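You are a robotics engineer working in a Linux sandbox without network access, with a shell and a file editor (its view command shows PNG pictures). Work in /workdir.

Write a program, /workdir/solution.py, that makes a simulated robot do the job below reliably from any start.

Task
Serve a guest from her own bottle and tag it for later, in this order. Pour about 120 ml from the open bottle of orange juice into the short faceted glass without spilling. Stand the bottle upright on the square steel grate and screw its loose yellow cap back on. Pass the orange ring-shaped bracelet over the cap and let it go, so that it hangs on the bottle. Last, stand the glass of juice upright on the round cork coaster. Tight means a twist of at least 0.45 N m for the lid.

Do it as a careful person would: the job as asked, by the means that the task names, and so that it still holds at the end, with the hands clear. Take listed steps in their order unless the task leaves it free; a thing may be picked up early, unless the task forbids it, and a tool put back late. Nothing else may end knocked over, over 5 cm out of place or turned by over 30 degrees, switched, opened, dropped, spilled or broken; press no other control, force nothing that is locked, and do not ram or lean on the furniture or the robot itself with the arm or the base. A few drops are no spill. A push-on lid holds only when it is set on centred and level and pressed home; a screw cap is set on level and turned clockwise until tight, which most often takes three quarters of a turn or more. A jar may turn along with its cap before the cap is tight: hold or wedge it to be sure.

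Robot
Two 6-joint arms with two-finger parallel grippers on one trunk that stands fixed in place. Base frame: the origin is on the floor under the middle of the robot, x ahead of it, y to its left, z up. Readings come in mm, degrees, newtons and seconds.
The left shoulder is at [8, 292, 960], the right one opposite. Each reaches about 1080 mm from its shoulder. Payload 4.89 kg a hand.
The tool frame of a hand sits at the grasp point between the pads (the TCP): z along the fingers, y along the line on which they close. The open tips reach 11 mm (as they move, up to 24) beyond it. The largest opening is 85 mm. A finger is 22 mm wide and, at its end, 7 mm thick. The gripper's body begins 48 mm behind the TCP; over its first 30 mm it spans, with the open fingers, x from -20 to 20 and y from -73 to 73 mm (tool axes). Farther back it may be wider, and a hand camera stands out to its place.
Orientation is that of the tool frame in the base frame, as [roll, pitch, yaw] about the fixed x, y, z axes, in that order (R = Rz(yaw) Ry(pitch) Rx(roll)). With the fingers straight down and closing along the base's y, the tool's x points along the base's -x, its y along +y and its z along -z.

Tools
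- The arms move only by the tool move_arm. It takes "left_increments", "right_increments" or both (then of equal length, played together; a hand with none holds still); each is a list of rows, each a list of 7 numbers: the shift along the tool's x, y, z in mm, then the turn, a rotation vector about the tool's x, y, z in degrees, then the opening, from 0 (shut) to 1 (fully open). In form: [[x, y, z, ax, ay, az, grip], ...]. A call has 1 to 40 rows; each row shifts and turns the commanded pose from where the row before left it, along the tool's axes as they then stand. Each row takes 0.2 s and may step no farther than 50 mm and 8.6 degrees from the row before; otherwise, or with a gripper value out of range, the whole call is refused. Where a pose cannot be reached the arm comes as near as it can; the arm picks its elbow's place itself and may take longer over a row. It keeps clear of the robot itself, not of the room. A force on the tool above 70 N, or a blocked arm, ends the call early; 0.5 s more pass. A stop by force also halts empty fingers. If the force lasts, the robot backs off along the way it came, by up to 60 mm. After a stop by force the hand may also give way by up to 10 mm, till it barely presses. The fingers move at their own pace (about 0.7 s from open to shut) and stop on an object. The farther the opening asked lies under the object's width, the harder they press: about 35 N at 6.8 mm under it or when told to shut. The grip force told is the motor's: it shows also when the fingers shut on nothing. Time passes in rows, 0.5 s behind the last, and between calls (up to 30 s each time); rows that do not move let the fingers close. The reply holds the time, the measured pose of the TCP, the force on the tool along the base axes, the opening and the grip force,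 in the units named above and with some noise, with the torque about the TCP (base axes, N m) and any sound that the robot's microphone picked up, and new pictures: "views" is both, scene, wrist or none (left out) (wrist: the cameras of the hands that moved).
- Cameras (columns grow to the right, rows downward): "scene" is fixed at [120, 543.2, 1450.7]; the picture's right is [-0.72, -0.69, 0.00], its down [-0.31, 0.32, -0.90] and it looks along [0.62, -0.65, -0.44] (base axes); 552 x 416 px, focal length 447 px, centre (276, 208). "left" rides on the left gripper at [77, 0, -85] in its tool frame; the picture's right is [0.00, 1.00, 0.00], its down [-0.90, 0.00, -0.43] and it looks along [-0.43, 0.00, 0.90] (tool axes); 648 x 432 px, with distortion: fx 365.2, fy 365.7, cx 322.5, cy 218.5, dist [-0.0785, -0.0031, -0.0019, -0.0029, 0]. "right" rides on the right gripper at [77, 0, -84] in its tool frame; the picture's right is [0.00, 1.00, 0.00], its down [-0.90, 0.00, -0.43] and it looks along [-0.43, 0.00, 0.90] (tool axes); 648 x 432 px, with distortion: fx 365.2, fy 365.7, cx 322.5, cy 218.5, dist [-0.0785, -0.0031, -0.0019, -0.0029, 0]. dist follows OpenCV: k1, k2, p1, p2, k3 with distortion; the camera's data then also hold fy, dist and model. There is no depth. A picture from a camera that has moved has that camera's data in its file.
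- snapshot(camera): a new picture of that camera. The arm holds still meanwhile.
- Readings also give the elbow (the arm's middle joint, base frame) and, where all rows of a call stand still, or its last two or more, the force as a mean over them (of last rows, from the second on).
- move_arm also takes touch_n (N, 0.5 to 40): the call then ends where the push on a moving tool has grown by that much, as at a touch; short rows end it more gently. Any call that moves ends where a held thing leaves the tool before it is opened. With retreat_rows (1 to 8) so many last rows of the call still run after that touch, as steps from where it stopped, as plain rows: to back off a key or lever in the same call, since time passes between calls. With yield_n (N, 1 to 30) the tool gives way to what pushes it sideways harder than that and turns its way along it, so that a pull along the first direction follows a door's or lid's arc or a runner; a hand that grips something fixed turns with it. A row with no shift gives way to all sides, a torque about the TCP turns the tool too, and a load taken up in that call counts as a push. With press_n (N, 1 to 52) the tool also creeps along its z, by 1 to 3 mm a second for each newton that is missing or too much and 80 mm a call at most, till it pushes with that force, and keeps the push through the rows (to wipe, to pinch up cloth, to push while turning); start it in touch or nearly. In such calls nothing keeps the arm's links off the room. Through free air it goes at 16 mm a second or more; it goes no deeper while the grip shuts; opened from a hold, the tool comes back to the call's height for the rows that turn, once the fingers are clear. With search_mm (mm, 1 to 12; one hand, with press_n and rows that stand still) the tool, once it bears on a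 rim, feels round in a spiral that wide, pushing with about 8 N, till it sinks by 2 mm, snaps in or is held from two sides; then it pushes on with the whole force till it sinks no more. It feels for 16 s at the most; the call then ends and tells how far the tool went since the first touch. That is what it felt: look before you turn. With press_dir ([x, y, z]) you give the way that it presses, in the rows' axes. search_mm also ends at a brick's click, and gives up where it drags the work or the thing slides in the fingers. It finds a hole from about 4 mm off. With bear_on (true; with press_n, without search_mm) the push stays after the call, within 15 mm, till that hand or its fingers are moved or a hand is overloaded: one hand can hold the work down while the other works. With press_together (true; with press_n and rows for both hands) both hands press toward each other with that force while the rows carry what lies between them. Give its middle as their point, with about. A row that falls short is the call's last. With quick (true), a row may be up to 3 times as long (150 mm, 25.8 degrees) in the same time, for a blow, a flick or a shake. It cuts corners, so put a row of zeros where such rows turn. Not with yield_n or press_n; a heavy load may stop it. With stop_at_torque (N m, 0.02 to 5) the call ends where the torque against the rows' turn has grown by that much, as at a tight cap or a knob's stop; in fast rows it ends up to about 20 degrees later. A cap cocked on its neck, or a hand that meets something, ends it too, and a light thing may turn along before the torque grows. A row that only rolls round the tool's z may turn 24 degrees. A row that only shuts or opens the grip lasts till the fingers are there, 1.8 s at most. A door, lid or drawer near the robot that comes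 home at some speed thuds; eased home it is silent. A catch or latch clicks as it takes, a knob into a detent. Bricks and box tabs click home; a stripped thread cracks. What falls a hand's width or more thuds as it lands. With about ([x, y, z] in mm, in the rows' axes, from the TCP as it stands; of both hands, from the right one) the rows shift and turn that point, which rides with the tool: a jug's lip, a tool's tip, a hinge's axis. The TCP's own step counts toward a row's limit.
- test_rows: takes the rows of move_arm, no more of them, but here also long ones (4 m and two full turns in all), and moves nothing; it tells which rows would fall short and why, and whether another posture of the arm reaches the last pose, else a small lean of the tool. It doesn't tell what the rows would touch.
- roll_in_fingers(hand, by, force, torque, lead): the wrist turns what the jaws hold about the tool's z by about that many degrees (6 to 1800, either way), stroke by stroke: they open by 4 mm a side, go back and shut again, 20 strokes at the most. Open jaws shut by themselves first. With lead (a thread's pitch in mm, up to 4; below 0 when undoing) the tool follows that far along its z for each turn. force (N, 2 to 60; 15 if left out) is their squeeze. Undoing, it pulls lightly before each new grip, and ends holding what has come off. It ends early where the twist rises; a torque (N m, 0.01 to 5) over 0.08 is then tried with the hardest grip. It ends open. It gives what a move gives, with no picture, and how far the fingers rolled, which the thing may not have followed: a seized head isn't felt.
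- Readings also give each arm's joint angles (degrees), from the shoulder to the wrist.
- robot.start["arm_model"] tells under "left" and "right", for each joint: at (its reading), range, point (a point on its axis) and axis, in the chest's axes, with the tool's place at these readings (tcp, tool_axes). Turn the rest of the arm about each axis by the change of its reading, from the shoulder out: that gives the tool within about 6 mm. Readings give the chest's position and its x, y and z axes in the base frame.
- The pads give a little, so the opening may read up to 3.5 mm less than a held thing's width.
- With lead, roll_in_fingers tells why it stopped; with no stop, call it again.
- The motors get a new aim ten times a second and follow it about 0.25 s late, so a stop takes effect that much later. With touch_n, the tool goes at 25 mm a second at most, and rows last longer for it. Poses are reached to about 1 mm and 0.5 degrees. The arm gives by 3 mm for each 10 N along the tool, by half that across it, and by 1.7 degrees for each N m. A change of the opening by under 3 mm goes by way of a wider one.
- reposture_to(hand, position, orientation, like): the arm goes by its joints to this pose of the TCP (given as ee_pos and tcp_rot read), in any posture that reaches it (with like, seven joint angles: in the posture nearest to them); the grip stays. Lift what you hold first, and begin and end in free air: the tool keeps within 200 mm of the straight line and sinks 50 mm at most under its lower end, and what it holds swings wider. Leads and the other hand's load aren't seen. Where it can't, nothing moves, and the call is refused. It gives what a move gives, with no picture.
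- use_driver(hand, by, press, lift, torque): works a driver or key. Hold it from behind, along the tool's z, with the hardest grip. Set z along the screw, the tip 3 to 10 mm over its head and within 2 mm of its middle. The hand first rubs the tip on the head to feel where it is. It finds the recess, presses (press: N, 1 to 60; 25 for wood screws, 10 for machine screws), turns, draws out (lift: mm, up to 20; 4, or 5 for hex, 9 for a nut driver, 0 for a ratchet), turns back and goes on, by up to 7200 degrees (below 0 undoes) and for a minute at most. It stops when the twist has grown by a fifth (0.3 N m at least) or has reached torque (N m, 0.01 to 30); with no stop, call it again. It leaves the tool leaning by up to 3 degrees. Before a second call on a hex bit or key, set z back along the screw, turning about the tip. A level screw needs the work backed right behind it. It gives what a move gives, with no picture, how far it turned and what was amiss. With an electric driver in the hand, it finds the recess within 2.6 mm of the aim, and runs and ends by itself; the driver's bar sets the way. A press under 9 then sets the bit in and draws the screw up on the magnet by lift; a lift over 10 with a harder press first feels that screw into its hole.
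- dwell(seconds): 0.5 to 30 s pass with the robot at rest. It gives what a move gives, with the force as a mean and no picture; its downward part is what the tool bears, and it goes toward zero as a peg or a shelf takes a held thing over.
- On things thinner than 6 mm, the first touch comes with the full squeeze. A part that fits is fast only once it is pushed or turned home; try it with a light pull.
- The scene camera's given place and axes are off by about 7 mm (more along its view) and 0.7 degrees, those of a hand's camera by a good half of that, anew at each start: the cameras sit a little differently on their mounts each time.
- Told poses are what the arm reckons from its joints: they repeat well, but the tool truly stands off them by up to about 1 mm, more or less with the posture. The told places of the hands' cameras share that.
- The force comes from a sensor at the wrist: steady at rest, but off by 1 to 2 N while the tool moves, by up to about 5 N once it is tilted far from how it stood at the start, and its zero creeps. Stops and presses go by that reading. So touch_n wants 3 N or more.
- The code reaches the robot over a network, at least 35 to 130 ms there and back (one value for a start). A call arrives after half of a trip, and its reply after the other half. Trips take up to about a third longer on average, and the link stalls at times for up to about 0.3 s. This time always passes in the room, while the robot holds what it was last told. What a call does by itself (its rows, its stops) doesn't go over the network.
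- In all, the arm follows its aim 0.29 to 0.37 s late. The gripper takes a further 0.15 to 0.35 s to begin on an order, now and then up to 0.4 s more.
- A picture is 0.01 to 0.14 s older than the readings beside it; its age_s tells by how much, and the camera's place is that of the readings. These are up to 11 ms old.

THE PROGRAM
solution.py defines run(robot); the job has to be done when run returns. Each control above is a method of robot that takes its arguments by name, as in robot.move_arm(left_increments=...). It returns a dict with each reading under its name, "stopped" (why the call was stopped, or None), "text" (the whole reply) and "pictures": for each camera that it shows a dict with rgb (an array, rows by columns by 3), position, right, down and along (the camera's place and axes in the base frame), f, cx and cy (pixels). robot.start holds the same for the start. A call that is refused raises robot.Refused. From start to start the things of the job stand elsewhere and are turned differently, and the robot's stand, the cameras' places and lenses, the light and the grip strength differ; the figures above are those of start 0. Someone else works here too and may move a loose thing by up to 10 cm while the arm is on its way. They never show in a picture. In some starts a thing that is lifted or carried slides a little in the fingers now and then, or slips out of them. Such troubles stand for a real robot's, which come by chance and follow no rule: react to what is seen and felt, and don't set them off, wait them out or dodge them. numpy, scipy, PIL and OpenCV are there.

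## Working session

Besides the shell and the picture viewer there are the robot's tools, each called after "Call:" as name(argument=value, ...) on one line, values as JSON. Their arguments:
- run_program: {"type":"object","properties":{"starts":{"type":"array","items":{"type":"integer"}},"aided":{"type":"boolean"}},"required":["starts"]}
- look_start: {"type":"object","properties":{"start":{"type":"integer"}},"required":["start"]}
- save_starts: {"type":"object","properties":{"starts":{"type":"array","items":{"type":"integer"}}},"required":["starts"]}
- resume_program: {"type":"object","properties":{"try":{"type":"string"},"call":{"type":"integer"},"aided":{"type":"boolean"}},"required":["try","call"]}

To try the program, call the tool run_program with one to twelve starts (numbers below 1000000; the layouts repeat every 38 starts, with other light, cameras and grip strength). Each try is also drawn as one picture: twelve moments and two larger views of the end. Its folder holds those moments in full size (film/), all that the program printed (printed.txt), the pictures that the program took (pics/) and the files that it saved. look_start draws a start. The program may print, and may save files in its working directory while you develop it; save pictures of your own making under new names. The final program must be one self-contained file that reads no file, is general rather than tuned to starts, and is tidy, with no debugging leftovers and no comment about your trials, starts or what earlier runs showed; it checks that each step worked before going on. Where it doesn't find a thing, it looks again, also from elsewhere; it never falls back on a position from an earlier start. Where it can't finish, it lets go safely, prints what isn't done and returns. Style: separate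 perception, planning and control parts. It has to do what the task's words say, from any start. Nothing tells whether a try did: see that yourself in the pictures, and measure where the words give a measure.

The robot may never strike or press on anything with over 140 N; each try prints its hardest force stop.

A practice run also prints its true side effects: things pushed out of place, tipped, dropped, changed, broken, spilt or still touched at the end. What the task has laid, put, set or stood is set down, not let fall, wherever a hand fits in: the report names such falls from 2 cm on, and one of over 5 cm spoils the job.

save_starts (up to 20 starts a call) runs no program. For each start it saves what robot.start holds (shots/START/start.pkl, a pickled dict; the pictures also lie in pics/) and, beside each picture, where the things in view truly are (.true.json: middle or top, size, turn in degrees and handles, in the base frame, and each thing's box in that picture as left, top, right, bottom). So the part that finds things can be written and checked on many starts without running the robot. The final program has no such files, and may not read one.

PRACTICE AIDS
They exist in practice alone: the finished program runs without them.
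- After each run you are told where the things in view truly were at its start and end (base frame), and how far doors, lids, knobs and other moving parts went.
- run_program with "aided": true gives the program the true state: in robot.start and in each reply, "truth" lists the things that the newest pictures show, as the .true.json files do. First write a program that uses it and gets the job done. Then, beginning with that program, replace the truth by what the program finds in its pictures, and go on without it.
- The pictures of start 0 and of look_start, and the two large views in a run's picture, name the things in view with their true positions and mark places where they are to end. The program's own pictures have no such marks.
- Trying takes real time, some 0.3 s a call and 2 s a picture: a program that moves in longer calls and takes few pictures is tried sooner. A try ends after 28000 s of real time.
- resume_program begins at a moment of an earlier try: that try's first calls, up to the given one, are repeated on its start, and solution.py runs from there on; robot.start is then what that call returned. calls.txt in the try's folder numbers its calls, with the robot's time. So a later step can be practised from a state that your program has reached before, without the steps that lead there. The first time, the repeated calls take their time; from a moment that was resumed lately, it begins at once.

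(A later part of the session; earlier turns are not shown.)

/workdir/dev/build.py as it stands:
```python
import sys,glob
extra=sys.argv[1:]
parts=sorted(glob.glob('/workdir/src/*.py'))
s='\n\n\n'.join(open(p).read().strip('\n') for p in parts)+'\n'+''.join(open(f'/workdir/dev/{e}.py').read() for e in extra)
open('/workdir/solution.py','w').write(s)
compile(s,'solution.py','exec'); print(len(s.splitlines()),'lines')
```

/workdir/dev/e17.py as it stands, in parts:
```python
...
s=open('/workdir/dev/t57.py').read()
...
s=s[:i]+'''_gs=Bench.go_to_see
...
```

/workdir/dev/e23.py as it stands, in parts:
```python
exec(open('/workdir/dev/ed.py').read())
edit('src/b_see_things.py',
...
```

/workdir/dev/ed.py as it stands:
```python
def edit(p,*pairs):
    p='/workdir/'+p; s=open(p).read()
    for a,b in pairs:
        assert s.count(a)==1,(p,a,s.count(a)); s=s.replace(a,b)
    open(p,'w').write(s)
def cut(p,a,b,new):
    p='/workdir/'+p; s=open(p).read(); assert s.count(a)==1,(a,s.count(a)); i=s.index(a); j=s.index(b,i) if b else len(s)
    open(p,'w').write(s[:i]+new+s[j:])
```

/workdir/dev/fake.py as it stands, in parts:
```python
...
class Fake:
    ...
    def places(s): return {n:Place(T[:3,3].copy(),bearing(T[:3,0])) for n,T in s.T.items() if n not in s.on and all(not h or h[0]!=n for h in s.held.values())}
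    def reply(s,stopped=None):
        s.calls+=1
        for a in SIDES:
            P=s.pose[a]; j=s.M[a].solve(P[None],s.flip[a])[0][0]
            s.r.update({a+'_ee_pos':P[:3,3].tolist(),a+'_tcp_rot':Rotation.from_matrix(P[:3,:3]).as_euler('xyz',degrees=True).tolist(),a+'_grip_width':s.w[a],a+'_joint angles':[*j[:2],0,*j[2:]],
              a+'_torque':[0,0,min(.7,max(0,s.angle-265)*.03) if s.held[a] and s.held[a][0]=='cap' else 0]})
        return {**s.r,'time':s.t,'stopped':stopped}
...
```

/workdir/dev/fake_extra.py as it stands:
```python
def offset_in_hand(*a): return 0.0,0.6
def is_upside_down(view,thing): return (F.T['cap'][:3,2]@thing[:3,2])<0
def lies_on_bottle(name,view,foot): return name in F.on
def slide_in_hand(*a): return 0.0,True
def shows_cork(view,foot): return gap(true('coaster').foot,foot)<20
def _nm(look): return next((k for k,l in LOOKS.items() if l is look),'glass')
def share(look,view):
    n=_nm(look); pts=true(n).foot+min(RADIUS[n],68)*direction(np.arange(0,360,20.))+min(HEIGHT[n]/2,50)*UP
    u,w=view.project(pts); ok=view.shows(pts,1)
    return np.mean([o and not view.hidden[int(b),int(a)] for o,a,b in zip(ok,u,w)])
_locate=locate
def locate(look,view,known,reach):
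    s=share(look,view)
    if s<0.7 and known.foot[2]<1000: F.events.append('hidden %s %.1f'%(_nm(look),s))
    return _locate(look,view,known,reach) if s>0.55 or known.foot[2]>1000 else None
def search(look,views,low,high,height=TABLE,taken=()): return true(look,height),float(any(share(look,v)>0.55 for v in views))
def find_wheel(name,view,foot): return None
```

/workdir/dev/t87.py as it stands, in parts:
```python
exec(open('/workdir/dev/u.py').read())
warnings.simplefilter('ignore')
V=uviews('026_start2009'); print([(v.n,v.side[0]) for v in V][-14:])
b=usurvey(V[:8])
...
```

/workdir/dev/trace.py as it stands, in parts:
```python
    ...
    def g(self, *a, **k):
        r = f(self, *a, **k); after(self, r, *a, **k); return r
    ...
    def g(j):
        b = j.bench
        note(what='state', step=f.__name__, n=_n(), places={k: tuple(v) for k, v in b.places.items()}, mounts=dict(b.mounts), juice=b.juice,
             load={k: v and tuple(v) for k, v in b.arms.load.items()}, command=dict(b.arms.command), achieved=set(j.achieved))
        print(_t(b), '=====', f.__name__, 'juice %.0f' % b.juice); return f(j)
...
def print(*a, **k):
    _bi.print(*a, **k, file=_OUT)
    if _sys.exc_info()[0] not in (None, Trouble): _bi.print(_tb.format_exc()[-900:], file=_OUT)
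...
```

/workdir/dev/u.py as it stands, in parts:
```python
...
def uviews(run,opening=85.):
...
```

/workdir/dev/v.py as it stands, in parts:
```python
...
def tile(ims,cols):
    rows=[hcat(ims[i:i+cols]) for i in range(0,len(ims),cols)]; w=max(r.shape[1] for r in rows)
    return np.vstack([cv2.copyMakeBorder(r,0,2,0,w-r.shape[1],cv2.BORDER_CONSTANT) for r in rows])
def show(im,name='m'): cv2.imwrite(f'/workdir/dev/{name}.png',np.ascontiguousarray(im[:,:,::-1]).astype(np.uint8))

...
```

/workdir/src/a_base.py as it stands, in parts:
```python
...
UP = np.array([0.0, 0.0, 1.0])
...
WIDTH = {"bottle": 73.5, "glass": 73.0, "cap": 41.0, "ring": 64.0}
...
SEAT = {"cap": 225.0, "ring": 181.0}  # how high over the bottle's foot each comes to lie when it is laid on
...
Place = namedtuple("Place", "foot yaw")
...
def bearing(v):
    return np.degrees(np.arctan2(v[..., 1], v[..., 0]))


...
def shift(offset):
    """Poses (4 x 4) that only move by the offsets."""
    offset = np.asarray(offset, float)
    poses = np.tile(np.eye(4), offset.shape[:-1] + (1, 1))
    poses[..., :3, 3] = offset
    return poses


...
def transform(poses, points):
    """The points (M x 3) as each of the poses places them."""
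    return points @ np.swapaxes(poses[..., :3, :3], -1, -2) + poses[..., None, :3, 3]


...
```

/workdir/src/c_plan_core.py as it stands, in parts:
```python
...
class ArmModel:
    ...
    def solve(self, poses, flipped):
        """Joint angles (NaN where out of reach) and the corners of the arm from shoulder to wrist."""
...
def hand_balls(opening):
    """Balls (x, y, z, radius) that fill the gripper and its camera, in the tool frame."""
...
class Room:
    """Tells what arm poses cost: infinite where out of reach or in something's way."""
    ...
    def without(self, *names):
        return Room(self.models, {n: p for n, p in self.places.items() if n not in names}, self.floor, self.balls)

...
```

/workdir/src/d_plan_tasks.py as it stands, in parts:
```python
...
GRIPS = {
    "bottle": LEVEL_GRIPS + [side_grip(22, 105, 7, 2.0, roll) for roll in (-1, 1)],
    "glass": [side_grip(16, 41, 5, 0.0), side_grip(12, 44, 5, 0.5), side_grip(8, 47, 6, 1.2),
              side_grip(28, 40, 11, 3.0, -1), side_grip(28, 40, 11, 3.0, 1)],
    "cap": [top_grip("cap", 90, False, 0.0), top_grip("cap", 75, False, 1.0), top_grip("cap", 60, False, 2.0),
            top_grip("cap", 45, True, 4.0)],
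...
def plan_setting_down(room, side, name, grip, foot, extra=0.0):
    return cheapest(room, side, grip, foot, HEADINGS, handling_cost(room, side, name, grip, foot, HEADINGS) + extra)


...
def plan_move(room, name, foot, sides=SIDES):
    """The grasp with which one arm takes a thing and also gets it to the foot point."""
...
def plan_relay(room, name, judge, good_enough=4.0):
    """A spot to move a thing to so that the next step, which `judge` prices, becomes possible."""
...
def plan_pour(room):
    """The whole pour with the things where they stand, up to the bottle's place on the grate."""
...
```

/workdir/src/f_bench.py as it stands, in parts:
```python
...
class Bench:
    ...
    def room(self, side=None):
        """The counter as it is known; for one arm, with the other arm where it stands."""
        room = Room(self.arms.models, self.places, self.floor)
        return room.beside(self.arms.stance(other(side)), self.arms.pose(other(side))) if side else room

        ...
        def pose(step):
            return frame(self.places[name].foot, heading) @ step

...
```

```bash
cd /workdir; tail -22 runs/026_start2009/calls.txt | cut -c1-150; cat > dev/t88.py <<'E'
exec(open('/workdir/dev/u.py').read())
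V=uviews('026_start2009')[-7:]
ims=[]
for v in V:
    im=cv2.resize(v.rgb.astype(np.uint8),(486,324)); cv2.putText(im,f'{v.n} {v.side}',(3,14),0,0.5,(255,255,0)); ims.append(im); print(v.n,v.tool[:3,3],v.tool[:3,2])
show(tile(ims,4))
E
python dev/t88.py
```

```text
213 316.6 s snapshot
214 320.4 s move_arm
215 322.5 s move_arm
216 325.2 s move_arm
217 325.3 s snapshot
218 327.3 s move_arm
219 331.0 s move_arm
220 331.1 s snapshot
221 333.9 s move_arm
222 333.9 s snapshot
223 334.0 s snapshot
224 338.2 s move_arm
225 338.2 s snapshot
226 339.5 s move_arm
227 343.4 s move_arm
228 343.4 s snapshot
229 344.4 s move_arm
230 345.3 s move_arm
231 348.5 s move_arm
232 349.4 s move_arm
233 350.2 s move_arm
234 353.9 s move_arm
246 [860.605 213.324 943.78 ] [ 0.946 -0.251 -0.205]
250 [932.048 195.002 976.987] [ 0.944 -0.253 -0.213]
254 [ 847.091   20.938 1169.184] [ 0.397  0.394 -0.829]
256 [1058.819  241.978  983.107] [ 0.962 -0.171 -0.211]
257 [ 847.069   21.301 1169.105] [ 0.398  0.395 -0.828]
259 [ 847.07    21.202 1169.11 ] [ 0.398  0.395 -0.828]
262 [935.627 263.471 995.083] [ 0.963 -0.171 -0.21 ]
```

View /workdir/dev/m.png

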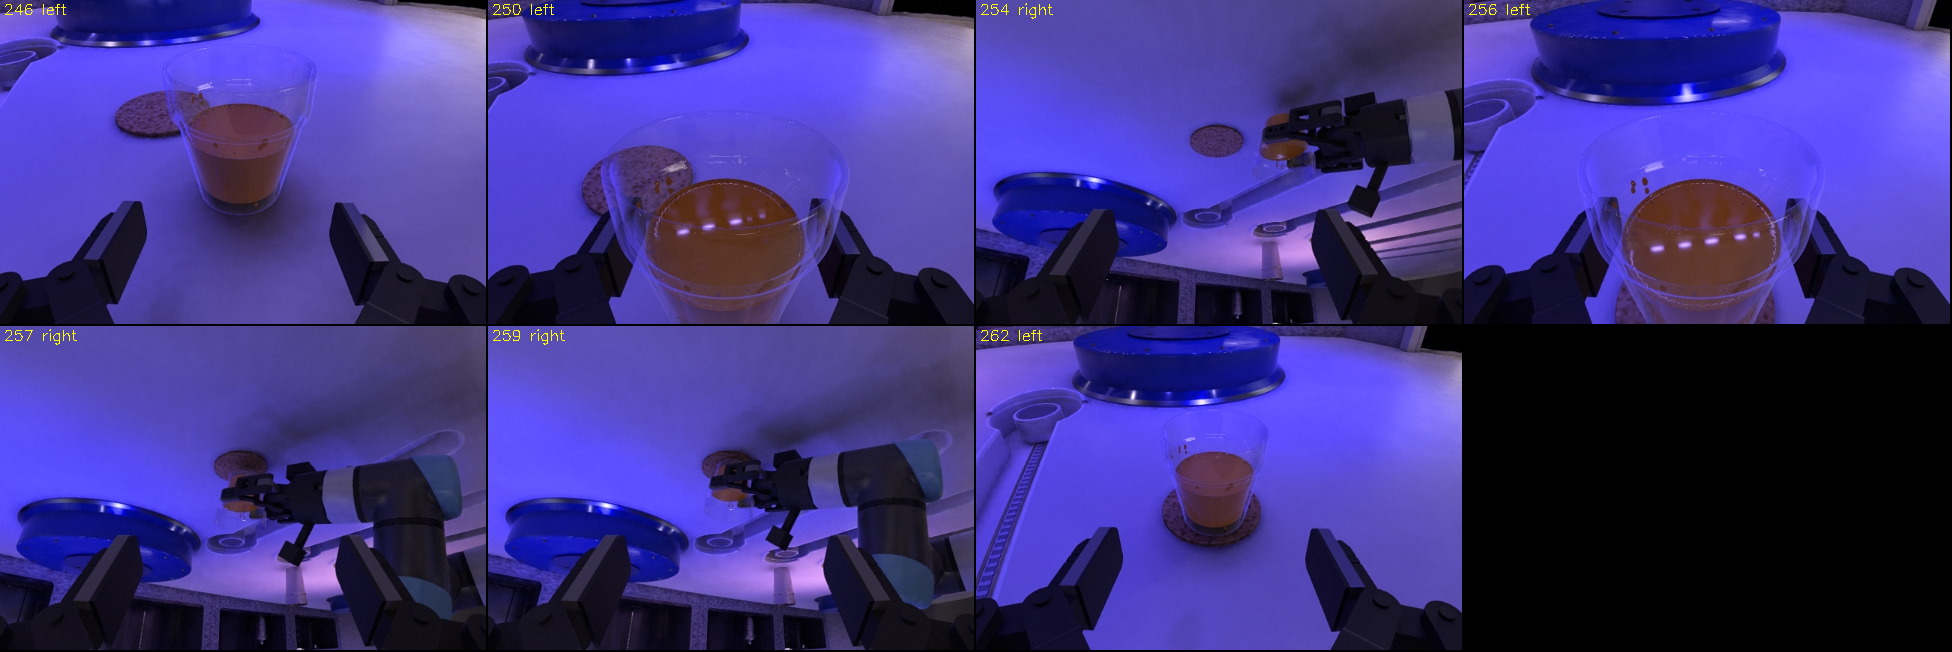

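```bash
cd /workdir; python dev/build.py && python dev/lint.py; cp solution.py dev/final_v2.py; python dev/fake.py 2 1 1 31 5 2>&1 | cut -c1-200
```

```text
2382 lines
unused ['__init__', 'run']
local unused grate_curves {'eye'}
undefined set()
31 ok ml 124 t 363 calls 145 cpu 10 ['push cap', 'drop cap', 'upside'] ['The glass holds about 124 ml.', 'Setback: the right arm was the held thing left the tool.', 'The cap is tightened with 0.66 N m
5 ok ml 124 t 326 calls 128 cpu 7 ['push coaster'] ['The glass holds about 124 ml.', 'The cap is tightened with 0.66 N m.']
```

Call:
run_program(starts=[2012,2013,2014,2015,2016,2017,2018,2019,2020,2021,2022,2023])

```text
start 2012: the program ran to its end; ended at 348 s after 220 calls; force stops 0; side effects: none; picture: runs/028_start2012/film.png
truly, at the start (base frame, mm): orange juice bottle middle [947.0, -69.0, 1016.0], turned -41.0 degrees; faceted glass middle [829.0, 3.0, 945.0], turned -170.0 degrees; drip tray grate middle [676.0, 286.0, 907.0], turned 16.0 degrees; guest bracelet middle [606.0, -402.0, 907.0], turned 107.0 degrees; coaster middle [465.0, 391.0, 903.0], turned -65.0 degrees; lid middle [600.0, -38.0, 907.0], turned -90.0 degrees
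truly, at the end (base frame, mm): orange juice bottle middle [669.0, 290.0, 1030.0], turned -38.0 degrees; faceted glass middle [460.0, 395.0, 951.0], turned -135.0 degrees; drip tray grate middle [676.0, 286.0, 907.0], turned 16.0 degrees; guest bracelet middle [671.0, 292.0, 1101.0], turned 151.0 degrees; coaster middle [465.0, 391.0, 903.0], turned -65.0 degrees; lid middle [669.0, 290.0, 1143.0], turned 39.0 degrees
The glass holds about 119 ml.
The cap is tightened with 0.68 N m.

start 2013: the program ran to its end; ended at 326 s after 208 calls; force stops 0; side effects: none; picture: runs/028_start2013/film.png
truly, at the start (base frame, mm): orange juice bottle middle [890.0, -41.0, 1016.0], turned 148.0 degrees; faceted glass middle [1024.0, 94.0, 945.0], turned 79.0 degrees; drip tray grate middle [686.0, -11.0, 907.0], turned -86.0 degrees; guest bracelet middle [659.0, -299.0, 907.0], turned -94.0 degrees; coaster middle [903.0, 76.0, 903.0], turned -1.0 degrees; lid middle [643.0, -150.0, 907.0], turned -90.0 degrees
truly, at the end (base frame, mm): orange juice bottle middle [687.0, -7.0, 1030.0], turned 148.0 degrees; faceted glass middle [903.0, 73.0, 951.0], turned 84.0 degrees; drip tray grate middle [686.0, -11.0, 907.0], turned -86.0 degrees; guest bracelet middle [685.0, -10.0, 1100.0], turned -30.0 degrees; coaster middle [903.0, 76.0, 903.0], turned -1.0 degrees
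The glass holds about 122 ml.
The cap is tightened with 0.72 N m.

start 2014: the program ran to its end; ended at 374 s after 245 calls; force stops 0; side effects: none; picture: runs/028_start2014/film.png
truly, at the start (base frame, mm): orange juice bottle middle [968.0, -76.0, 1016.0], turned -92.0 degrees; faceted glass middle [988.0, 198.0, 945.0], turned 94.0 degrees; drip tray grate middle [633.0, 40.0, 907.0], turned 84.0 degrees; guest bracelet middle [738.0, -346.0, 907.0], turned -23.0 degrees; coaster middle [839.0, 301.0, 903.0], turned -9.0 degrees
truly, at the end (base frame, mm): orange juice bottle middle [637.0, 36.0, 1030.0], turned -51.0 degrees; faceted glass middle [835.0, 299.0, 951.0], turned 77.0 degrees; drip tray grate middle [633.0, 40.0, 907.0], turned 84.0 degrees; guest bracelet middle [636.0, 35.0, 1101.0], turned 17.0 degrees; coaster middle [839.0, 301.0, 903.0], turned -9.0 degrees; lid middle [637.0, 36.0, 1143.0], turned 23.0 degrees
The glass holds about 125 ml.
The cap is tightened with 0.65 N m.

start 2015: the program ran to its end; ended at 412 s after 256 calls; force stops 0; side effects: none; picture: runs/028_start2015/film.png
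truly, at the start (base frame, mm): orange juice bottle middle [1062.0, -203.0, 1016.0], turned 101.0 degrees; faceted glass middle [1079.0, 174.0, 945.0], turned 65.0 degrees; drip tray grate middle [903.0, -29.0, 907.0], turned -121.0 degrees; guest bracelet middle [712.0, -306.0, 907.0], turned 109.0 degrees; coaster middle [884.0, 335.0, 903.0], turned 168.0 degrees
truly, at the end (base frame, mm): orange juice bottle middle [903.0, -25.0, 1030.0], turned 91.0 degrees; faceted glass middle [886.0, 334.0, 951.0], turned 85.0 degrees; drip tray grate middle [903.0, -29.0, 907.0], turned -121.0 degrees; guest bracelet middle [904.0, -23.0, 1101.0], turned 129.0 degrees; coaster middle [884.0, 335.0, 903.0], turned 168.0 degrees
truly, parts that move: lane six cup carrier slides from 0 (shut) to 607 (open) mm: 0 at the start, 0 to 0 on the way, 0 at the end
The glass holds about 113 ml.
The cap is tightened with 0.62 N m.

start 2016: the program ran to its end; ended at 329 s after 210 calls; force stops 0; side effects: none; picture: runs/028_start2016/film.png
truly, at the start (base frame, mm): orange juice bottle middle [967.0, -343.0, 1016.0], turned -101.0 degrees; faceted glass middle [946.0, -96.0, 945.0], turned -14.0 degrees; drip tray grate middle [718.0, -157.0, 907.0], turned 162.0 degrees; guest bracelet middle [773.0, -438.0, 907.0], turned 159.0 degrees; coaster middle [632.0, 175.0, 903.0], turned -60.0 degrees
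truly, at the end (base frame, mm): orange juice bottle middle [715.0, -155.0, 1030.0], turned -57.0 degrees; faceted glass middle [633.0, 177.0, 951.0], turned -11.0 degrees; drip tray grate middle [718.0, -157.0, 907.0], turned 162.0 degrees; guest bracelet middle [716.0, -157.0, 1100.0], turned 32.0 degrees; coaster middle [632.0, 175.0, 903.0], turned -60.0 degrees
The glass holds about 121 ml.
The cap is tightened with 0.75 N m.

start 2017: the program ran to its end; ended at 414 s after 244 calls; force stops 0; side effects: none; picture: runs/028_start2017/film.png
truly, at the start (base frame, mm): orange juice bottle middle [931.0, 3.0, 1016.0], turned 41.0 degrees; faceted glass middle [949.0, 161.0, 945.0], turned -78.0 degrees; drip tray grate middle [679.0, 93.0, 907.0], turned -146.0 degrees; guest bracelet middle [806.0, -237.0, 907.0], turned 166.0 degrees; coaster middle [617.0, 334.0, 903.0], turned 119.0 degrees
truly, at the end (base frame, mm): orange juice bottle middle [674.0, 92.0, 1030.0], turned 36.0 degrees; faceted glass middle [615.0, 330.0, 951.0], turned -64.0 degrees; drip tray grate middle [679.0, 93.0, 907.0], turned -146.0 degrees; guest bracelet middle [672.0, 91.0, 1102.0], turned -122.0 degrees; coaster middle [617.0, 334.0, 903.0], turned 119.0 degrees; lid middle [674.0, 92.0, 1143.0], turned -31.0 degrees
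The glass holds about 119 ml.
The cap is tightened with 0.74 N m.

start 2018: the program ran to its end; ended at 354 s after 221 calls; force stops 0; side effects: none; picture: runs/028_start2018/film.png
truly, at the start (base frame, mm): orange juice bottle middle [1000.0, -346.0, 1016.0], turned -162.0 degrees; faceted glass middle [1044.0, 177.0, 945.0], turned -145.0 degrees; drip tray grate middle [777.0, -63.0, 907.0], turned 93.0 degrees; guest bracelet middle [644.0, -258.0, 907.0], turned -107.0 degrees; coaster middle [635.0, 186.0, 903.0], turned 111.0 degrees
truly, at the end (base frame, mm): orange juice bottle middle [775.0, -66.0, 1030.0], turned -143.0 degrees; faceted glass middle [634.0, 185.0, 951.0], turned -150.0 degrees; drip tray grate middle [777.0, -63.0, 907.0], turned 93.0 degrees; guest bracelet middle [772.0, -66.0, 1102.0], turned -98.0 degrees; coaster middle [635.0, 186.0, 903.0], turned 111.0 degrees
The glass holds about 116 ml.
The cap is tightened with 0.65 N m.

start 2019: the program ran to its end; ended at 355 s after 224 calls; force stops 0; side effects: none; picture: runs/028_start2019/film.png
truly, at the start (base frame, mm): orange juice bottle middle [970.0, -402.0, 1016.0], turned -17.0 degrees; faceted glass middle [971.0, -57.0, 945.0], turned -71.0 degrees; drip tray grate middle [654.0, -43.0, 907.0], turned 112.0 degrees; guest bracelet middle [1060.0, -245.0, 907.0], turned -93.0 degrees; coaster middle [681.0, 189.0, 903.0], turned 78.0 degrees
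truly, at the end (base frame, mm): orange juice bottle middle [648.0, -44.0, 1030.0], turned 25.0 degrees; faceted glass middle [677.0, 190.0, 951.0], turned -81.0 degrees; drip tray grate middle [654.0, -43.0, 907.0], turned 112.0 degrees; guest bracelet middle [646.0, -46.0, 1101.0], turned -71.0 degrees; coaster middle [681.0, 189.0, 903.0], turned 78.0 degrees; lid middle [648.0, -44.0, 1143.0], turned 26.0 degrees
The glass holds about 119 ml.
The cap is tightened with 0.63 N m.

start 2020: the program ran to its end; ended at 326 s after 218 calls; force stops 0; side effects: none; picture: runs/028_start2020/film.png
truly, at the start (base frame, mm): orange juice bottle middle [936.0, -96.0, 1016.0], turned 35.0 degrees; faceted glass middle [926.0, 239.0, 945.0], turned 89.0 degrees; drip tray grate middle [720.0, 119.0, 907.0], turned -107.0 degrees; guest bracelet middle [806.0, -198.0, 907.0], turned 164.0 degrees; coaster middle [609.0, 380.0, 903.0], turned 128.0 degrees
truly, at the end (base frame, mm): orange juice bottle middle [717.0, 118.0, 1030.0], turned 56.0 degrees; faceted glass middle [609.0, 378.0, 951.0], turned 109.0 degrees; drip tray grate middle [720.0, 119.0, 907.0], turned -107.0 degrees; guest bracelet middle [718.0, 120.0, 1100.0], turned 175.0 degrees; coaster middle [609.0, 380.0, 903.0], turned 128.0 degrees; lid middle [717.0, 118.0, 1143.0], turned 28.0 degrees
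The glass holds about 115 ml.
The cap is tightened with 0.71 N m.

start 2021: the program ran to its end; ended at 137 s after 87 calls; force stops 0; side effects: used glass is still touched; picture: runs/028_start2021/film.png
truly, at the start (base frame, mm): orange juice bottle middle [1004.0, -106.0, 1016.0], turned 160.0 degrees; faceted glass middle [1085.0, 275.0, 945.0], turned 15.0 degrees; drip tray grate middle [709.0, 137.0, 907.0], turned -90.0 degrees; guest bracelet middle [735.0, -238.0, 907.0], turned 159.0 degrees; coaster middle [607.0, 322.0, 903.0], turned -121.0 degrees
truly, at the end (base frame, mm): orange juice bottle middle [1004.0, -106.0, 1016.0], turned 160.0 degrees; faceted glass middle [1086.0, 274.0, 979.0], turned 15.0 degrees; drip tray grate middle [709.0, 137.0, 907.0], turned -90.0 degrees; guest bracelet middle [735.0, -238.0, 907.0], turned 159.0 degrees; coaster middle [607.0, 322.0, 903.0], turned -121.0 degrees; lid middle [750.0, 12.0, 907.0], turned -90.0 degrees; lane six cup carrier middle [1391.0, 573.0, 875.0], slid to 0.0 (shut 0.0, open 607.0)
truly, parts that move: lane six cup carrier slides from 0 (shut) to 607 (open) mm: 0 at the start, 0 to 0 on the way, 0 at the end
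Setback: there is no way to set the glass down.
Setback: there is no room to set the glass down.
Setback: there is no room to set the glass down.
Setback: there is no room to set the glass down.
Setback: there is no room to set the glass down.
Setback: there is no room to set the glass down.
Setback: there is no room to set the glass down.
Setback: there is no room to set the glass down.
Setback: there is no room to set the glass down.
Setback: there is no room to set the glass down.
Setback: there is no room to set the glass down.
While letting go: there is no room to set the glass down.
Not done: pour the juice.
Not done: stand the bottle on the grate.
Not done: set the cap on.
Not done: screw the cap tight.
Not done: hang the bracelet on the bottle.
Not done: stand the glass on the coaster.

start 2022: the program ran to its end; ended at 454 s after 278 calls; force stops 0; side effects: none; picture: runs/028_start2022/film.png
truly, at the start (base frame, mm): orange juice bottle middle [890.0, -80.0, 1016.0], turned -163.0 degrees; faceted glass middle [954.0, 113.0, 945.0], turned -124.0 degrees; drip tray grate middle [543.0, 91.0, 907.0], turned -11.0 degrees; guest bracelet middle [599.0, -66.0, 907.0], turned 169.0 degrees; coaster middle [779.0, 155.0, 903.0], turned 116.0 degrees
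truly, at the end (base frame, mm): orange juice bottle middle [546.0, 94.0, 1030.0], turned -136.0 degrees; faceted glass middle [779.0, 152.0, 951.0], turned -104.0 degrees; drip tray grate middle [543.0, 91.0, 907.0], turned -11.0 degrees; guest bracelet middle [546.0, 93.0, 1101.0], turned 68.0 degrees; coaster middle [779.0, 155.0, 903.0], turned 116.0 degrees; lid middle [546.0, 94.0, 1143.0], turned 19.0 degrees
The glass holds about 118 ml.
The cap is tightened with 0.71 N m.

start 2023: the program ran to its end; ended at 342 s after 224 calls; force stops 0; side effects: none; picture: runs/028_start2023/film.png
truly, at the start (base frame, mm): orange juice bottle middle [1059.0, -187.0, 1016.0], turned -52.0 degrees; faceted glass middle [866.0, 39.0, 945.0], turned -67.0 degrees; drip tray grate middle [671.0, 77.0, 907.0], turned 25.0 degrees; guest bracelet middle [770.0, -142.0, 907.0], turned 153.0 degrees; coaster middle [879.0, 306.0, 903.0], turned -97.0 degrees
truly, at the end (base frame, mm): orange juice bottle middle [668.0, 77.0, 1030.0], turned -46.0 degrees; faceted glass middle [878.0, 305.0, 951.0], turned -22.0 degrees; drip tray grate middle [671.0, 77.0, 907.0], turned 25.0 degrees; guest bracelet middle [667.0, 78.0, 1101.0], turned -174.0 degrees; coaster middle [879.0, 306.0, 903.0], turned -97.0 degrees; lid middle [668.0, 77.0, 1143.0], turned -19.0 degrees
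The glass holds about 121 ml.
The cap is tightened with 0.65 N m.
```

```bash
cd /workdir; cat runs/028_start2021/calls.txt | tr '\n' ';' | cut -c1-2500; echo; ls runs | grep -E "start(7|45|83|1033|1071|1109)$"; cat > dev/t89.py <<'E'
exec(open('/workdir/dev/u.py').read())
V=uviews('028_start2021')
for v in V: print(v.n,v.side,v.tool[:3,3],v.tool[:3,2],v.tool[:3,1])
ims=[]
for v in V[-4:]:
    im=cv2.resize(v.rgb.astype(np.uint8),(486,324)); cv2.putText(im,f'{v.n} {v.side}',(3,14),0,0.5,(255,255,0)); ims.append(im)
show(tile(ims,4))
E
python dev/t89.py
```

```text
1 1.7 s move_arm;2 2.9 s move_arm;3 3.0 s snapshot;4 4.9 s move_arm;5 5.0 s snapshot;6 6.7 s move_arm;7 6.8 s snapshot;8 9.8 s move_arm;9 14.4 s reposture_to;10 16.3 s move_arm;11 16.4 s snapshot;12 18.8 s move_arm;13 20.5 s move_arm;14 20.6 s snapshot;15 22.5 s move_arm;16 22.6 s snapshot;17 24.3 s move_arm;18 24.4 s snapshot;19 27.4 s move_arm;20 32.1 s reposture_to;21 33.9 s move_arm;22 34.0 s snapshot;23 36.3 s move_arm;24 49.6 s move_arm;25 49.7 s snapshot;26 52.6 s move_arm;27 53.7 s move_arm;28 53.8 s snapshot;29 57.9 s move_arm;30 60.1 s move_arm;31 62.3 s move_arm;32 62.4 s snapshot;33 65.0 s dwell;34 66.0 s move_arm;35 68.7 s dwell;36 69.7 s move_arm;37 72.4 s dwell;38 73.4 s move_arm;39 75.9 s move_arm;40 76.0 s snapshot;41 77.3 s move_arm;42 77.4 s snapshot;43 81.2 s dwell;44 82.2 s move_arm;45 83.7 s move_arm;46 83.8 s snapshot;47 85.1 s move_arm;48 85.2 s snapshot;49 89.0 s dwell;50 90.0 s move_arm;51 91.4 s move_arm;52 91.5 s snapshot;53 92.8 s move_arm;54 93.0 s snapshot;55 96.8 s dwell;56 97.8 s move_arm;57 99.1 s move_arm;58 99.2 s snapshot;59 100.5 s move_arm;60 100.7 s snapshot;61 104.5 s dwell;62 105.5 s move_arm;63 106.8 s move_arm;64 107.0 s snapshot;65 108.2 s move_arm;66 108.3 s snapshot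;67 112.2 s dwell;68 113.1 s move_arm;69 114.5 s move_arm;70 114.6 s snapshot;71 116.0 s move_arm;72 116.1 s snapshot;73 119.9 s dwell;74 120.9 s move_arm;75 122.2 s move_arm;76 122.3 s snapshot;77 123.6 s move_arm;78 123.7 s snapshot;79 127.5 s dwell;80 128.4 s move_arm;81 129.7 s move_arm;82 129.8 s snapshot;83 131.1 s move_arm;84 131.2 s snapshot;85 133.6 s move_arm;86 134.6 s move_arm;87 136.9 s move_arm;

008_start7
015_start45
3 left [ 430.459  139.241 1259.462] [-0.     0.002 -1.   ] [0.    1.    0.002]
5 left [ 641.311  140.371 1229.328] [-0.002  0.    -1.   ] [0. 1. 0.]
8 left [ 790.486  140.328 1199.786] [ 0.343  0.    -0.94 ] [0.001 1.    0.001]
13 left [ 620.606  138.977 1218.089] [ 0.906  0.005 -0.423] [ 0.004 -1.    -0.003]
17 right [ 430.901 -200.315 1259.51 ] [-0.001 -0.002 -1.   ] [-0.     1.    -0.002]
19 right [ 642.167 -201.091 1228.979] [-0.002 -0.    -1.   ] [-0.  1. -0.]
21 right [ 790.927 -199.863 1199.752] [ 0.347 -0.001 -0.938] [-0.005  1.    -0.003]
27 right [ 620.175 -201.037 1219.617] [ 0.906 -0.001 -0.422] [-0.001 -1.    -0.   ]
31 left [957.657 293.853 980.97 ] [ 0.975 -0.172 -0.141] [-0.173 -0.985  0.004]
34 left [1007.866  287.784  946.227] [ 0.975 -0.172 -0.137] [-0.174 -0.985 -0.004]
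39 left [1082.346  274.443  978.352] [ 0.975 -0.173 -0.137] [-0.174 -0.985  0.006]
49 right [ 774.104 -169.746 1179.762] [ 0.845  0.222 -0.486] [ 0.26  -0.966  0.01 ]
51 right [ 717.695 -186.122 1171.86 ] [ 0.901  0.243 -0.36 ] [ 0.261 -0.965  0.001]
56 right [ 769.306 -174.373 1181.489] [ 0.843  0.227 -0.487] [ 0.26  -0.966 -0.001]
58 right [ 714.333 -189.617 1171.389] [ 0.902  0.241 -0.359] [ 0.26  -0.966  0.003]
63 right [ 770.151 -173.563 1181.169] [ 0.844  0.227 -0.485] [ 0.26  -0.966 -0.   ]
65 right [ 714.282 -189.654 1171.172] [ 0.901  0.242 -0.359] [ 0.261 -0.965  0.003]
70 right [ 769.955 -174.071 1180.667] [ 0.842  0.227 -0.49 ] [ 0.26  -0.966 -0.001]
72 right [ 713.809 -189.306 1170.901] [ 0.902  0.243 -0.357] [ 0.261 -0.965  0.002]
77 right [ 769.759 -174.532 1180.586] [ 0.843  0.229 -0.487] [ 0.261 -0.965 -0.002]
79 right [ 712.979 -189.904 1171.438] [ 0.901  0.244 -0.358] [ 0.262 -0.965  0.002]
84 right [ 770.472 -174.101 1180.765] [ 0.844  0.224 -0.488] [ 0.262 -0.965  0.008]
86 right [ 712.838 -189.612 1171.557] [ 0.902  0.241 -0.358] [ 0.257 -0.966 -0.003]
91 right [ 770.248 -174.485 1180.874] [ 0.844  0.222 -0.488] [ 0.257 -0.966  0.005]
93 right [ 712.616 -189.394 1171.07 ] [ 0.902  0.247 -0.354] [ 0.264 -0.965 -0.001]
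98 right [ 770.321 -173.967 1180.692] [ 0.843  0.228 -0.487] [ 0.264 -0.965  0.004]
100 right [ 713.063 -189.461 1171.704] [ 0.901  0.241 -0.361] [ 0.257 -0.966 -0.002]
```

View /workdir/runs/028_start2021/film.png

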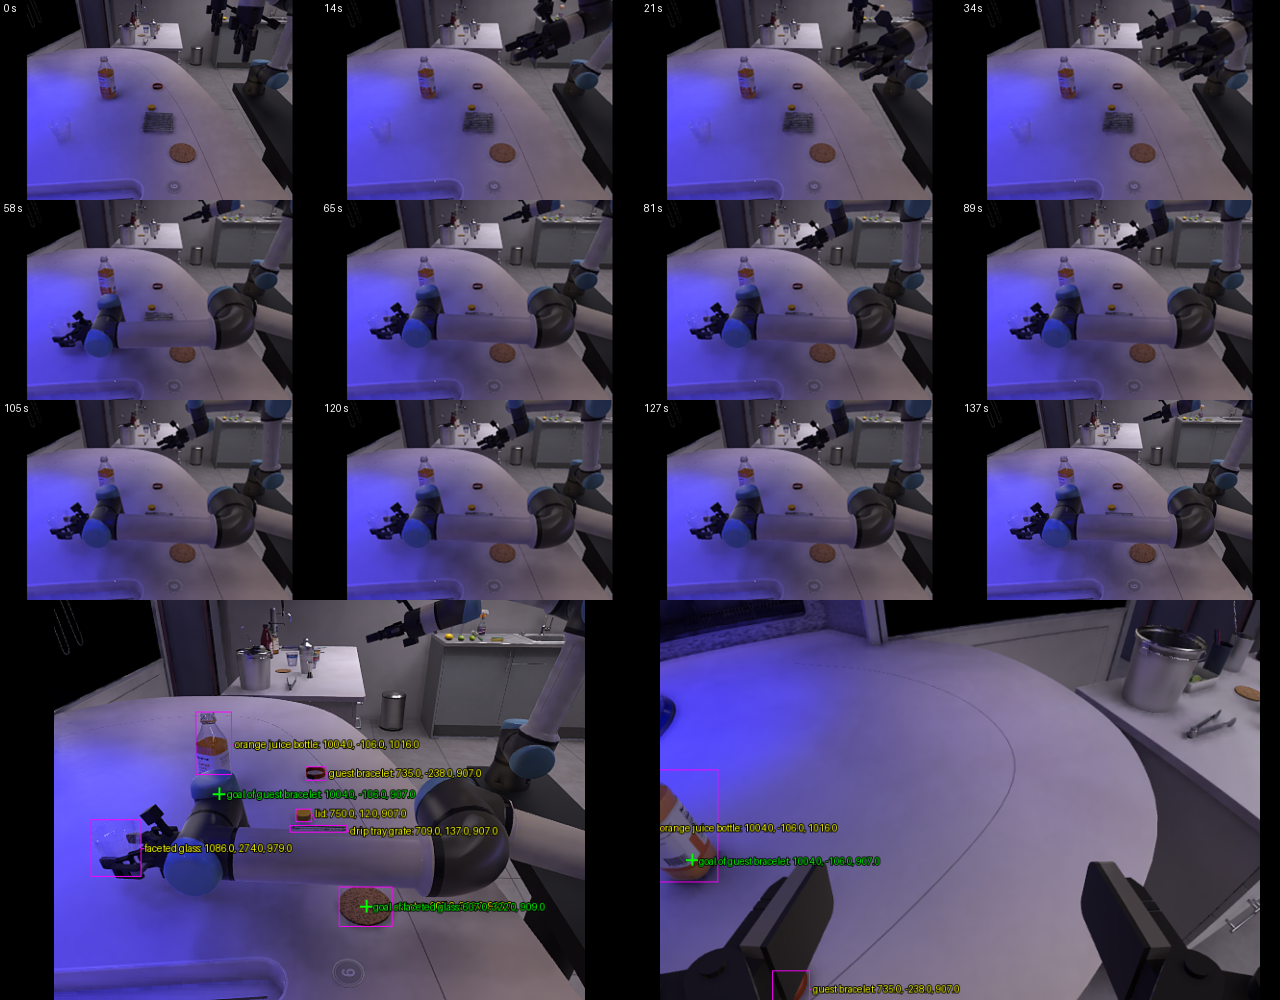

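```bash
cd /workdir; cat dev/fake.py; cat dev/fake_extra.py
```

```text
"""Kinematic stand-in for the robot, with perception replaced by the truth: checks planning and the job's logic."""
import sys,glob,pickle,json,time,traceback
for f in sorted(glob.glob('/workdir/src/*.py')): exec(compile(open(f).read(),f,'exec'))
np.set_printoptions(precision=1,suppress=True,linewidth=200)
import warnings; warnings.simplefilter('ignore')
LAY=pickle.load(open('/workdir/dev/layouts.pkl','rb'))
class Refused(Exception): pass
class Fake:
    Refused=Refused
    def __init__(s,k,seed=0,push=0,drop=0):
        s.start=pickle.load(open(f'/workdir/shots/{k}/start.pkl','rb')); s.r={a:b for a,b in s.start.items() if a!='pictures'}
        s.M={a:ArmModel(s.start,a) for a in SIDES}; s.rng=np.random.default_rng(seed*100+k)
        s.T={n:frame(np.array(p[0]),p[1]) for n,p in LAY[k%38].items()}; s.pose={}; s.flip={a:False for a in SIDES}; s.w={a:85. for a in SIDES}
        for a in SIDES:
            P=shift(s.r[a+'_ee_pos']); P[:3,:3]=Rotation.from_euler('xyz',s.r[a+'_tcp_rot'],degrees=True).as_matrix(); s.pose[a]=P
        s.held={a:None for a in SIDES}; s.t=0; s.on=set(); s.angle=0; s.ml=0; s.push=push; s.drop=drop; s.events=[]; s.calls=0; s.upside=False
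    def places(s): return {n:Place(T[:3,3].copy(),bearing(T[:3,0])) for n,T in s.T.items() if n not in s.on and all(not h or h[0]!=n for h in s.held.values())}
    def reply(s,stopped=None):
        s.calls+=1
        for a in SIDES:
            P=s.pose[a]; j=s.M[a].solve(P[None],s.flip[a])[0][0]
            s.r.update({a+'_ee_pos':P[:3,3].tolist(),a+'_tcp_rot':Rotation.from_matrix(P[:3,:3]).as_euler('xyz',degrees=True).tolist(),a+'_grip_width':s.w[a],a+'_joint angles':[*j[:2],0,*j[2:]],
              a+'_torque':[0,0,min(.7,max(0,s.angle-265)*.03) if s.held[a] and s.held[a][0]=='cap' else 0]})
        return {**s.r,'time':s.t,'stopped':stopped}
    def ground(s,n,T):
        if n in SEAT and 'bottle' in s.places() and gap(T[:3,3],s.T['bottle'][:3,3])<12: return s.T['bottle'][2,3]+SEAT[n]+(4 if n=='ring' else 0)
        return ground_under(Room(s.M,{k:v for k,v in s.places().items() if k!=n}),T[:3,3])[2]
    def move_arm(s,about=None,touch_n=None,stop_at_torque=None,press_n=None,press_dir=None,**kw):
        (key,rows),=kw.items(); a=key.split('_')[0]; assert 1<=len(rows)<=40,len(rows); s.t+=0.8
        for row in rows:
            if np.linalg.norm(row[:3])>50 or np.linalg.norm(row[3:6])>8.6 or not 0<=row[6]<=1: raise Refused(str(row))
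            D=shift(row[:3]); D[:3,:3]=Rotation.from_rotvec(row[3:6],degrees=True).as_matrix()
            if about is not None: D=shift(about)@D@shift(-np.array(about))
            P=s.pose[a]@D; j=s.M[a].solve(P[None],s.flip[a])[0][0]; s.t+=0.2
            if not np.isfinite(j).all() or abs(j[5])>175: s.events.append('unreachable %s %s %s'%(a,j,[f.name for f in traceback.extract_stack()[-9:-4]])); return s.reply()
            h=s.held[a]; s.pose[a]=P
            if h and h[0]=='cap' and about is not None:
                s.angle+=np.linalg.norm(row[3:6])
                if stop_at_torque and s.angle>272: return s.reply('torque')
            elif h:
                s.T[h[0]]=T=P@h[1]
                if h[0]=='bottle':
                    for n in s.on: s.T[n]=T@shift(SEAT[n]*UP)
                    s.ml=max(s.ml,s.ml+0.3*(23*(math.degrees(math.acos(min(1,T[2,2])))-73)-s.ml))
                if touch_n and T[2,3]-(HEIGHT[h[0]] if T[2,2]<0 else 0)<s.ground(h[0],T): return s.reply('as much as was asked')
                if s.drop and h[0] in SEAT and T[2,3]>980 and s.rng.random()<0.03:
                    p=T[:3,3]+s.rng.normal(0,50,3); p[2]=900
                    if elbow_room(Room(s.M,s.places()),h[0],p)>5:
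                        s.drop-=1; s.T[h[0]]=frame(p,0.); s.held[a]=None; s.w[a]=0; s.events.append('drop '+h[0])
                        if h[0]=='cap' and s.rng.random()<0.6: s.T['cap']=s.T['cap']@shift(15*UP)@spin((1,0,0),180.); s.events.append('upside')
                        return s.reply('the held thing left the tool')
            near={n:p for n,p in s.places().items() if np.linalg.norm(P[:3,3]-p.foot)<260 and n!='grate'}
            if s.push and near and s.rng.random()<0.02:
                n=min(near,key=lambda n:gap(near[n].foot,P[:3,3])); p=near[n].foot+s.rng.uniform(40,100)*direction(s.rng.uniform(0,360))
                if np.linalg.norm(P[:3,3]-near[n].foot)>170 and near[n].foot[2]<901 and p[0]<1080 and elbow_room(Room(s.M,s.places()),n,p)>25 and not (n=='glass' and s.ml):
                    s.push-=1; s.T[n][:3,3]=p; s.events.append('push '+n)
            c=row[6]*85
            if h and c>s.w[a]:
                s.held[a]=None; n=h[0]
                if not any(s.held[b] and s.held[b][0]==n for b in SIDES) and n not in s.on:
                    T=s.T[n]; g=s.ground(n,T); up=HEIGHT[n]*(T[2,2]<0)
                    if T[2,3]-up-g>8: s.events.append('FALL %s %.0f'%(n,T[2,3]-g))
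                    T[2,3]=g+up
                    if g>1000: s.on.add(n)
            if not s.held[a]:
                s.w[a]=c
                for n in WIDTH:
                    q=(np.linalg.inv(s.T[n])@P)[:3,3]
                    if c<WIDTH[n] and np.hypot(*q[:2])<22 and 0<q[2]+(20 if HEIGHT[n]<20 else 0)<HEIGHT[n]+(55 if HEIGHT[n]<20 else -30) and not (n=='ring' and n in s.on):
                        s.held[a]=(n,np.linalg.inv(P)@s.T[n]); s.w[a]=WIDTH[n]
        return s.reply()
    def dwell(s,seconds): s.t+=seconds; return s.reply()
    def snapshot(s,camera): s.t+=0.3; return {'pictures':{camera:s.start['pictures'][camera]}}
    def reposture_to(s,hand,position,orientation,like):
        P=shift(position); P[:3,:3]=Rotation.from_euler('xyz',orientation,degrees=True).as_matrix(); s.pose[hand]=P; s.flip[hand]=like[5]<0; s.t+=4; return s.reply()
def true(name,z=None):
    name=name if isinstance(name,str) else next((k for k,l in LOOKS.items() if l is name),'glass'); T=F.T[name]; f=T[:3,3]+F.rng.normal(0,0.4,3)*[1,1,0]
    if z is not None: f[2]=z
    return Place(f,bearing(T[:3,0]))
def locate(name,view,known,reach):
    p=true(name,known.foot[2]); return p if gap(p.foot,known.foot)<reach*1.2 and view.shows(true(name).foot+10*UP) else None
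def search(name,views,low,high,height=TABLE): return true(name,height),float(any(v.shows(true(name).foot) for v in views))
def refine(name,views,place): return true(name,place.foot[2]),0.6
def find_collar(view,foot): p=true('bottle').foot; return p if gap(p,foot)<12 else None
def juice_in_glass(view,foot): return F.ml
def looks_the_same(a,b,name,foot): return gap(true(name).foot,foot)<16
def mount_from_pads(views,told): return told
def chip_yaw(views,foot): return true('ring').yaw
exec(open('/workdir/dev/fake_extra.py').read())
if __name__=='__main__':
    seed,push,drop=map(int,sys.argv[1:4]); ks=[int(a) for a in sys.argv[4:]] or range(38); P0=print
    for k in ks:
        F=Fake(k,seed,push,drop); out=[]; print=lambda *a:out.append(' '.join(map(str,a))); t=time.time()
        try: run(F)
        except Exception: out.append(traceback.format_exc()[-700:])
        ok=gap(F.T['bottle'][:3,3],F.T['grate'][:3,3])<10 and gap(F.T['glass'][:3,3],F.T['coaster'][:3,3])<10 and F.on=={'cap','ring'} and F.angle>280
        P0(k,'ok' if ok else 'FAILED','ml %.0f t %.0f calls %d cpu %.0f'%(F.ml,F.t,F.calls,time.time()-t),F.events[:6] or '',out[:5] or '',flush=True)
def offset_in_hand(*a): return 0.0,0.6
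def is_upside_down(view,thing): return (F.T['cap'][:3,2]@thing[:3,2])<0
def lies_on_bottle(name,view,foot): return name in F.on
def slide_in_hand(*a): return 0.0,True
def shows_cork(view,foot): return gap(true('coaster').foot,foot)<20
def _nm(look): return next((k for k,l in LOOKS.items() if l is look),'glass')
def share(look,view):
    n=_nm(look); pts=true(n).foot+min(RADIUS[n],68)*direction(np.arange(0,360,20.))+min(HEIGHT[n]/2,50)*UP
    u,w=view.project(pts); ok=view.shows(pts,1)
    return np.mean([o and not view.hidden[int(b),int(a)] for o,a,b in zip(ok,u,w)])
_locate=locate
def locate(look,view,known,reach):
    s=share(look,view)
    if s<0.7 and known.foot[2]<1000: F.events.append('hidden %s %.1f'%(_nm(look),s))
    return _locate(look,view,known,reach) if s>0.55 or known.foot[2]>1000 else None
def search(look,views,low,high,height=TABLE,taken=()): return true(look,height),float(any(share(look,v)>0.55 for v in views))
def find_wheel(name,view,foot): return None
```

```bash
cd /workdir; python - <<'E'
exec(open('/workdir/dev/ed.py').read())
edit('dev/fake.py',
("""                        s.held[a]=(n,np.linalg.inv(P)@s.T[n]); s.w[a]=WIDTH[n]
        return s.reply()""","""                        s.held[a]=(n,np.linalg.inv(P)@s.T[n]); s.w[a]=WIDTH[n]
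        if SLOP and about is None and np.abs(np.array(rows)[:,:6]).max()>0.5:
            h=s.held[a]; k=SLOP*(0.3 if h and h[0] in SEAT else 1)
            D=shift(np.clip(s.rng.normal(0,1.3*k,3),-3*k,3*k)); D[:3,:3]=Rotation.from_rotvec(s.rng.normal(0,0.3*k,3),degrees=True).as_matrix()
            if np.isfinite(s.M[a].solve((s.pose[a]@D)[None],s.flip[a])[0]).all():
                s.pose[a]=s.pose[a]@D
                if h: s.T[h[0]]=s.pose[a]@h[1]
        return s.reply()"""),
("class Refused","import os; SLOP=float(os.environ.get('SLOP',0))\nclass Refused"),
("""def true(name,z=None):""","""def true(name,z=None,sd=0.4):"""),
("""F.rng.normal(0,0.4,3)""","""F.rng.normal(0,sd,3)"""),
("""    return Place(f,bearing(T[:3,0]))
def locate""","""    return Place(f,bearing(T[:3,0])+F.rng.normal(0,sd))
def locate"""),
("""p=true(name,known.foot[2]); return""","""p=true(name,known.foot[2],0.4+SLOP); return"""),
("""out.append(' '.join(map(str,a)))""","""str(a[0]).startswith('The ') or out.append(' '.join(map(str,a)))"""),
("""F.T['grate'][:3,3])<10""","""F.T['grate'][:3,3])<15"""),
("""F.T['coaster'][:3,3])<10""","""F.T['coaster'][:3,3])<15"""))
edit('dev/fake_extra.py',("return true(look,height),float(any(share","return true(look,height,0.4+2.5*SLOP),float(any(share"))
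E
for s in 1 2 3 4 5 6; do SLOP=1 python dev/fake.py $s 0 0 7 | cut -c1-220; done
```

```text
7 ok ml 124 t 381 calls 160 cpu 10  
7 ok ml 123 t 384 calls 161 cpu 9  
7 ok ml 124 t 392 calls 172 cpu 10  
7 ok ml 123 t 380 calls 161 cpu 9  
7 ok ml 124 t 376 calls 155 cpu 8  
7 ok ml 125 t 374 calls 153 cpu 9  
```

```bash
cd /workdir; cat > dev/t90.py <<'E'
import sys; sys.argv=['x']
exec(open('/workdir/dev/fake.py').read().split("if __name__")[0])
F=Fake(7); room=Room(F.M,F.places())
print(plan_pour(room).cost)
c,spot=plan_relay(room,'glass',lambda r:plan_pour(r).cost); g=plan_move(room,'glass',spot); print(c,spot,g.cost,g.side,g.grip.tool[:3,2:].T,g.heading)
r=room.without('glass')
for name in GRIPS:
  for grip in GRIPS[name]:
    b=transform(grip.tool,hand_balls(grip.opening)[:,:3])[:,2]-hand_balls(grip.opening)[:,3]+np.where(hand_balls(85)[:,3]>5,-4,1)
    print(name,'dip %.0f'%math.degrees(math.asin(-grip.tool[2,2])),'table margin %.1f'%b.min())
for dz in (0,-1,-2,-3): print(dz,plan_setting_down(r,'left','glass',GRIPS['glass'][2]._replace(tool=shift(dz*UP)@GRIPS['glass'][2].tool),spot).cost)
E
python dev/t90.py
```

```text
inf
6.919531220379723 [940. 150. 900.] 3.736222319116364 left [[ 1.   0.  -0.1]
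 [-6.   0.  47. ]] -10.0
bottle dip 0 table margin 36.0
bottle dip 0 table margin 36.0
bottle dip 22 table margin 83.8
bottle dip 22 table margin 83.8
glass dip 16 table margin 9.1
glass dip 12 table margin 5.1
glass dip 8 table margin 1.3
glass dip 28 table margin 27.7
glass dip 28 table margin 27.7
cap dip 90 table margin 7.8
cap dip 75 table margin 8.5
cap dip 60 table margin 8.6
cap dip 45 table margin 8.0
ring dip 90 table margin 10.1
ring dip 75 table margin 10.8
ring dip 60 table margin 10.6
ring dip 48 table margin 9.9
ring dip 38 table margin 9.0
0 1.384538466929826
-1 1.4095668406405413
-2 inf
-3 inf
```

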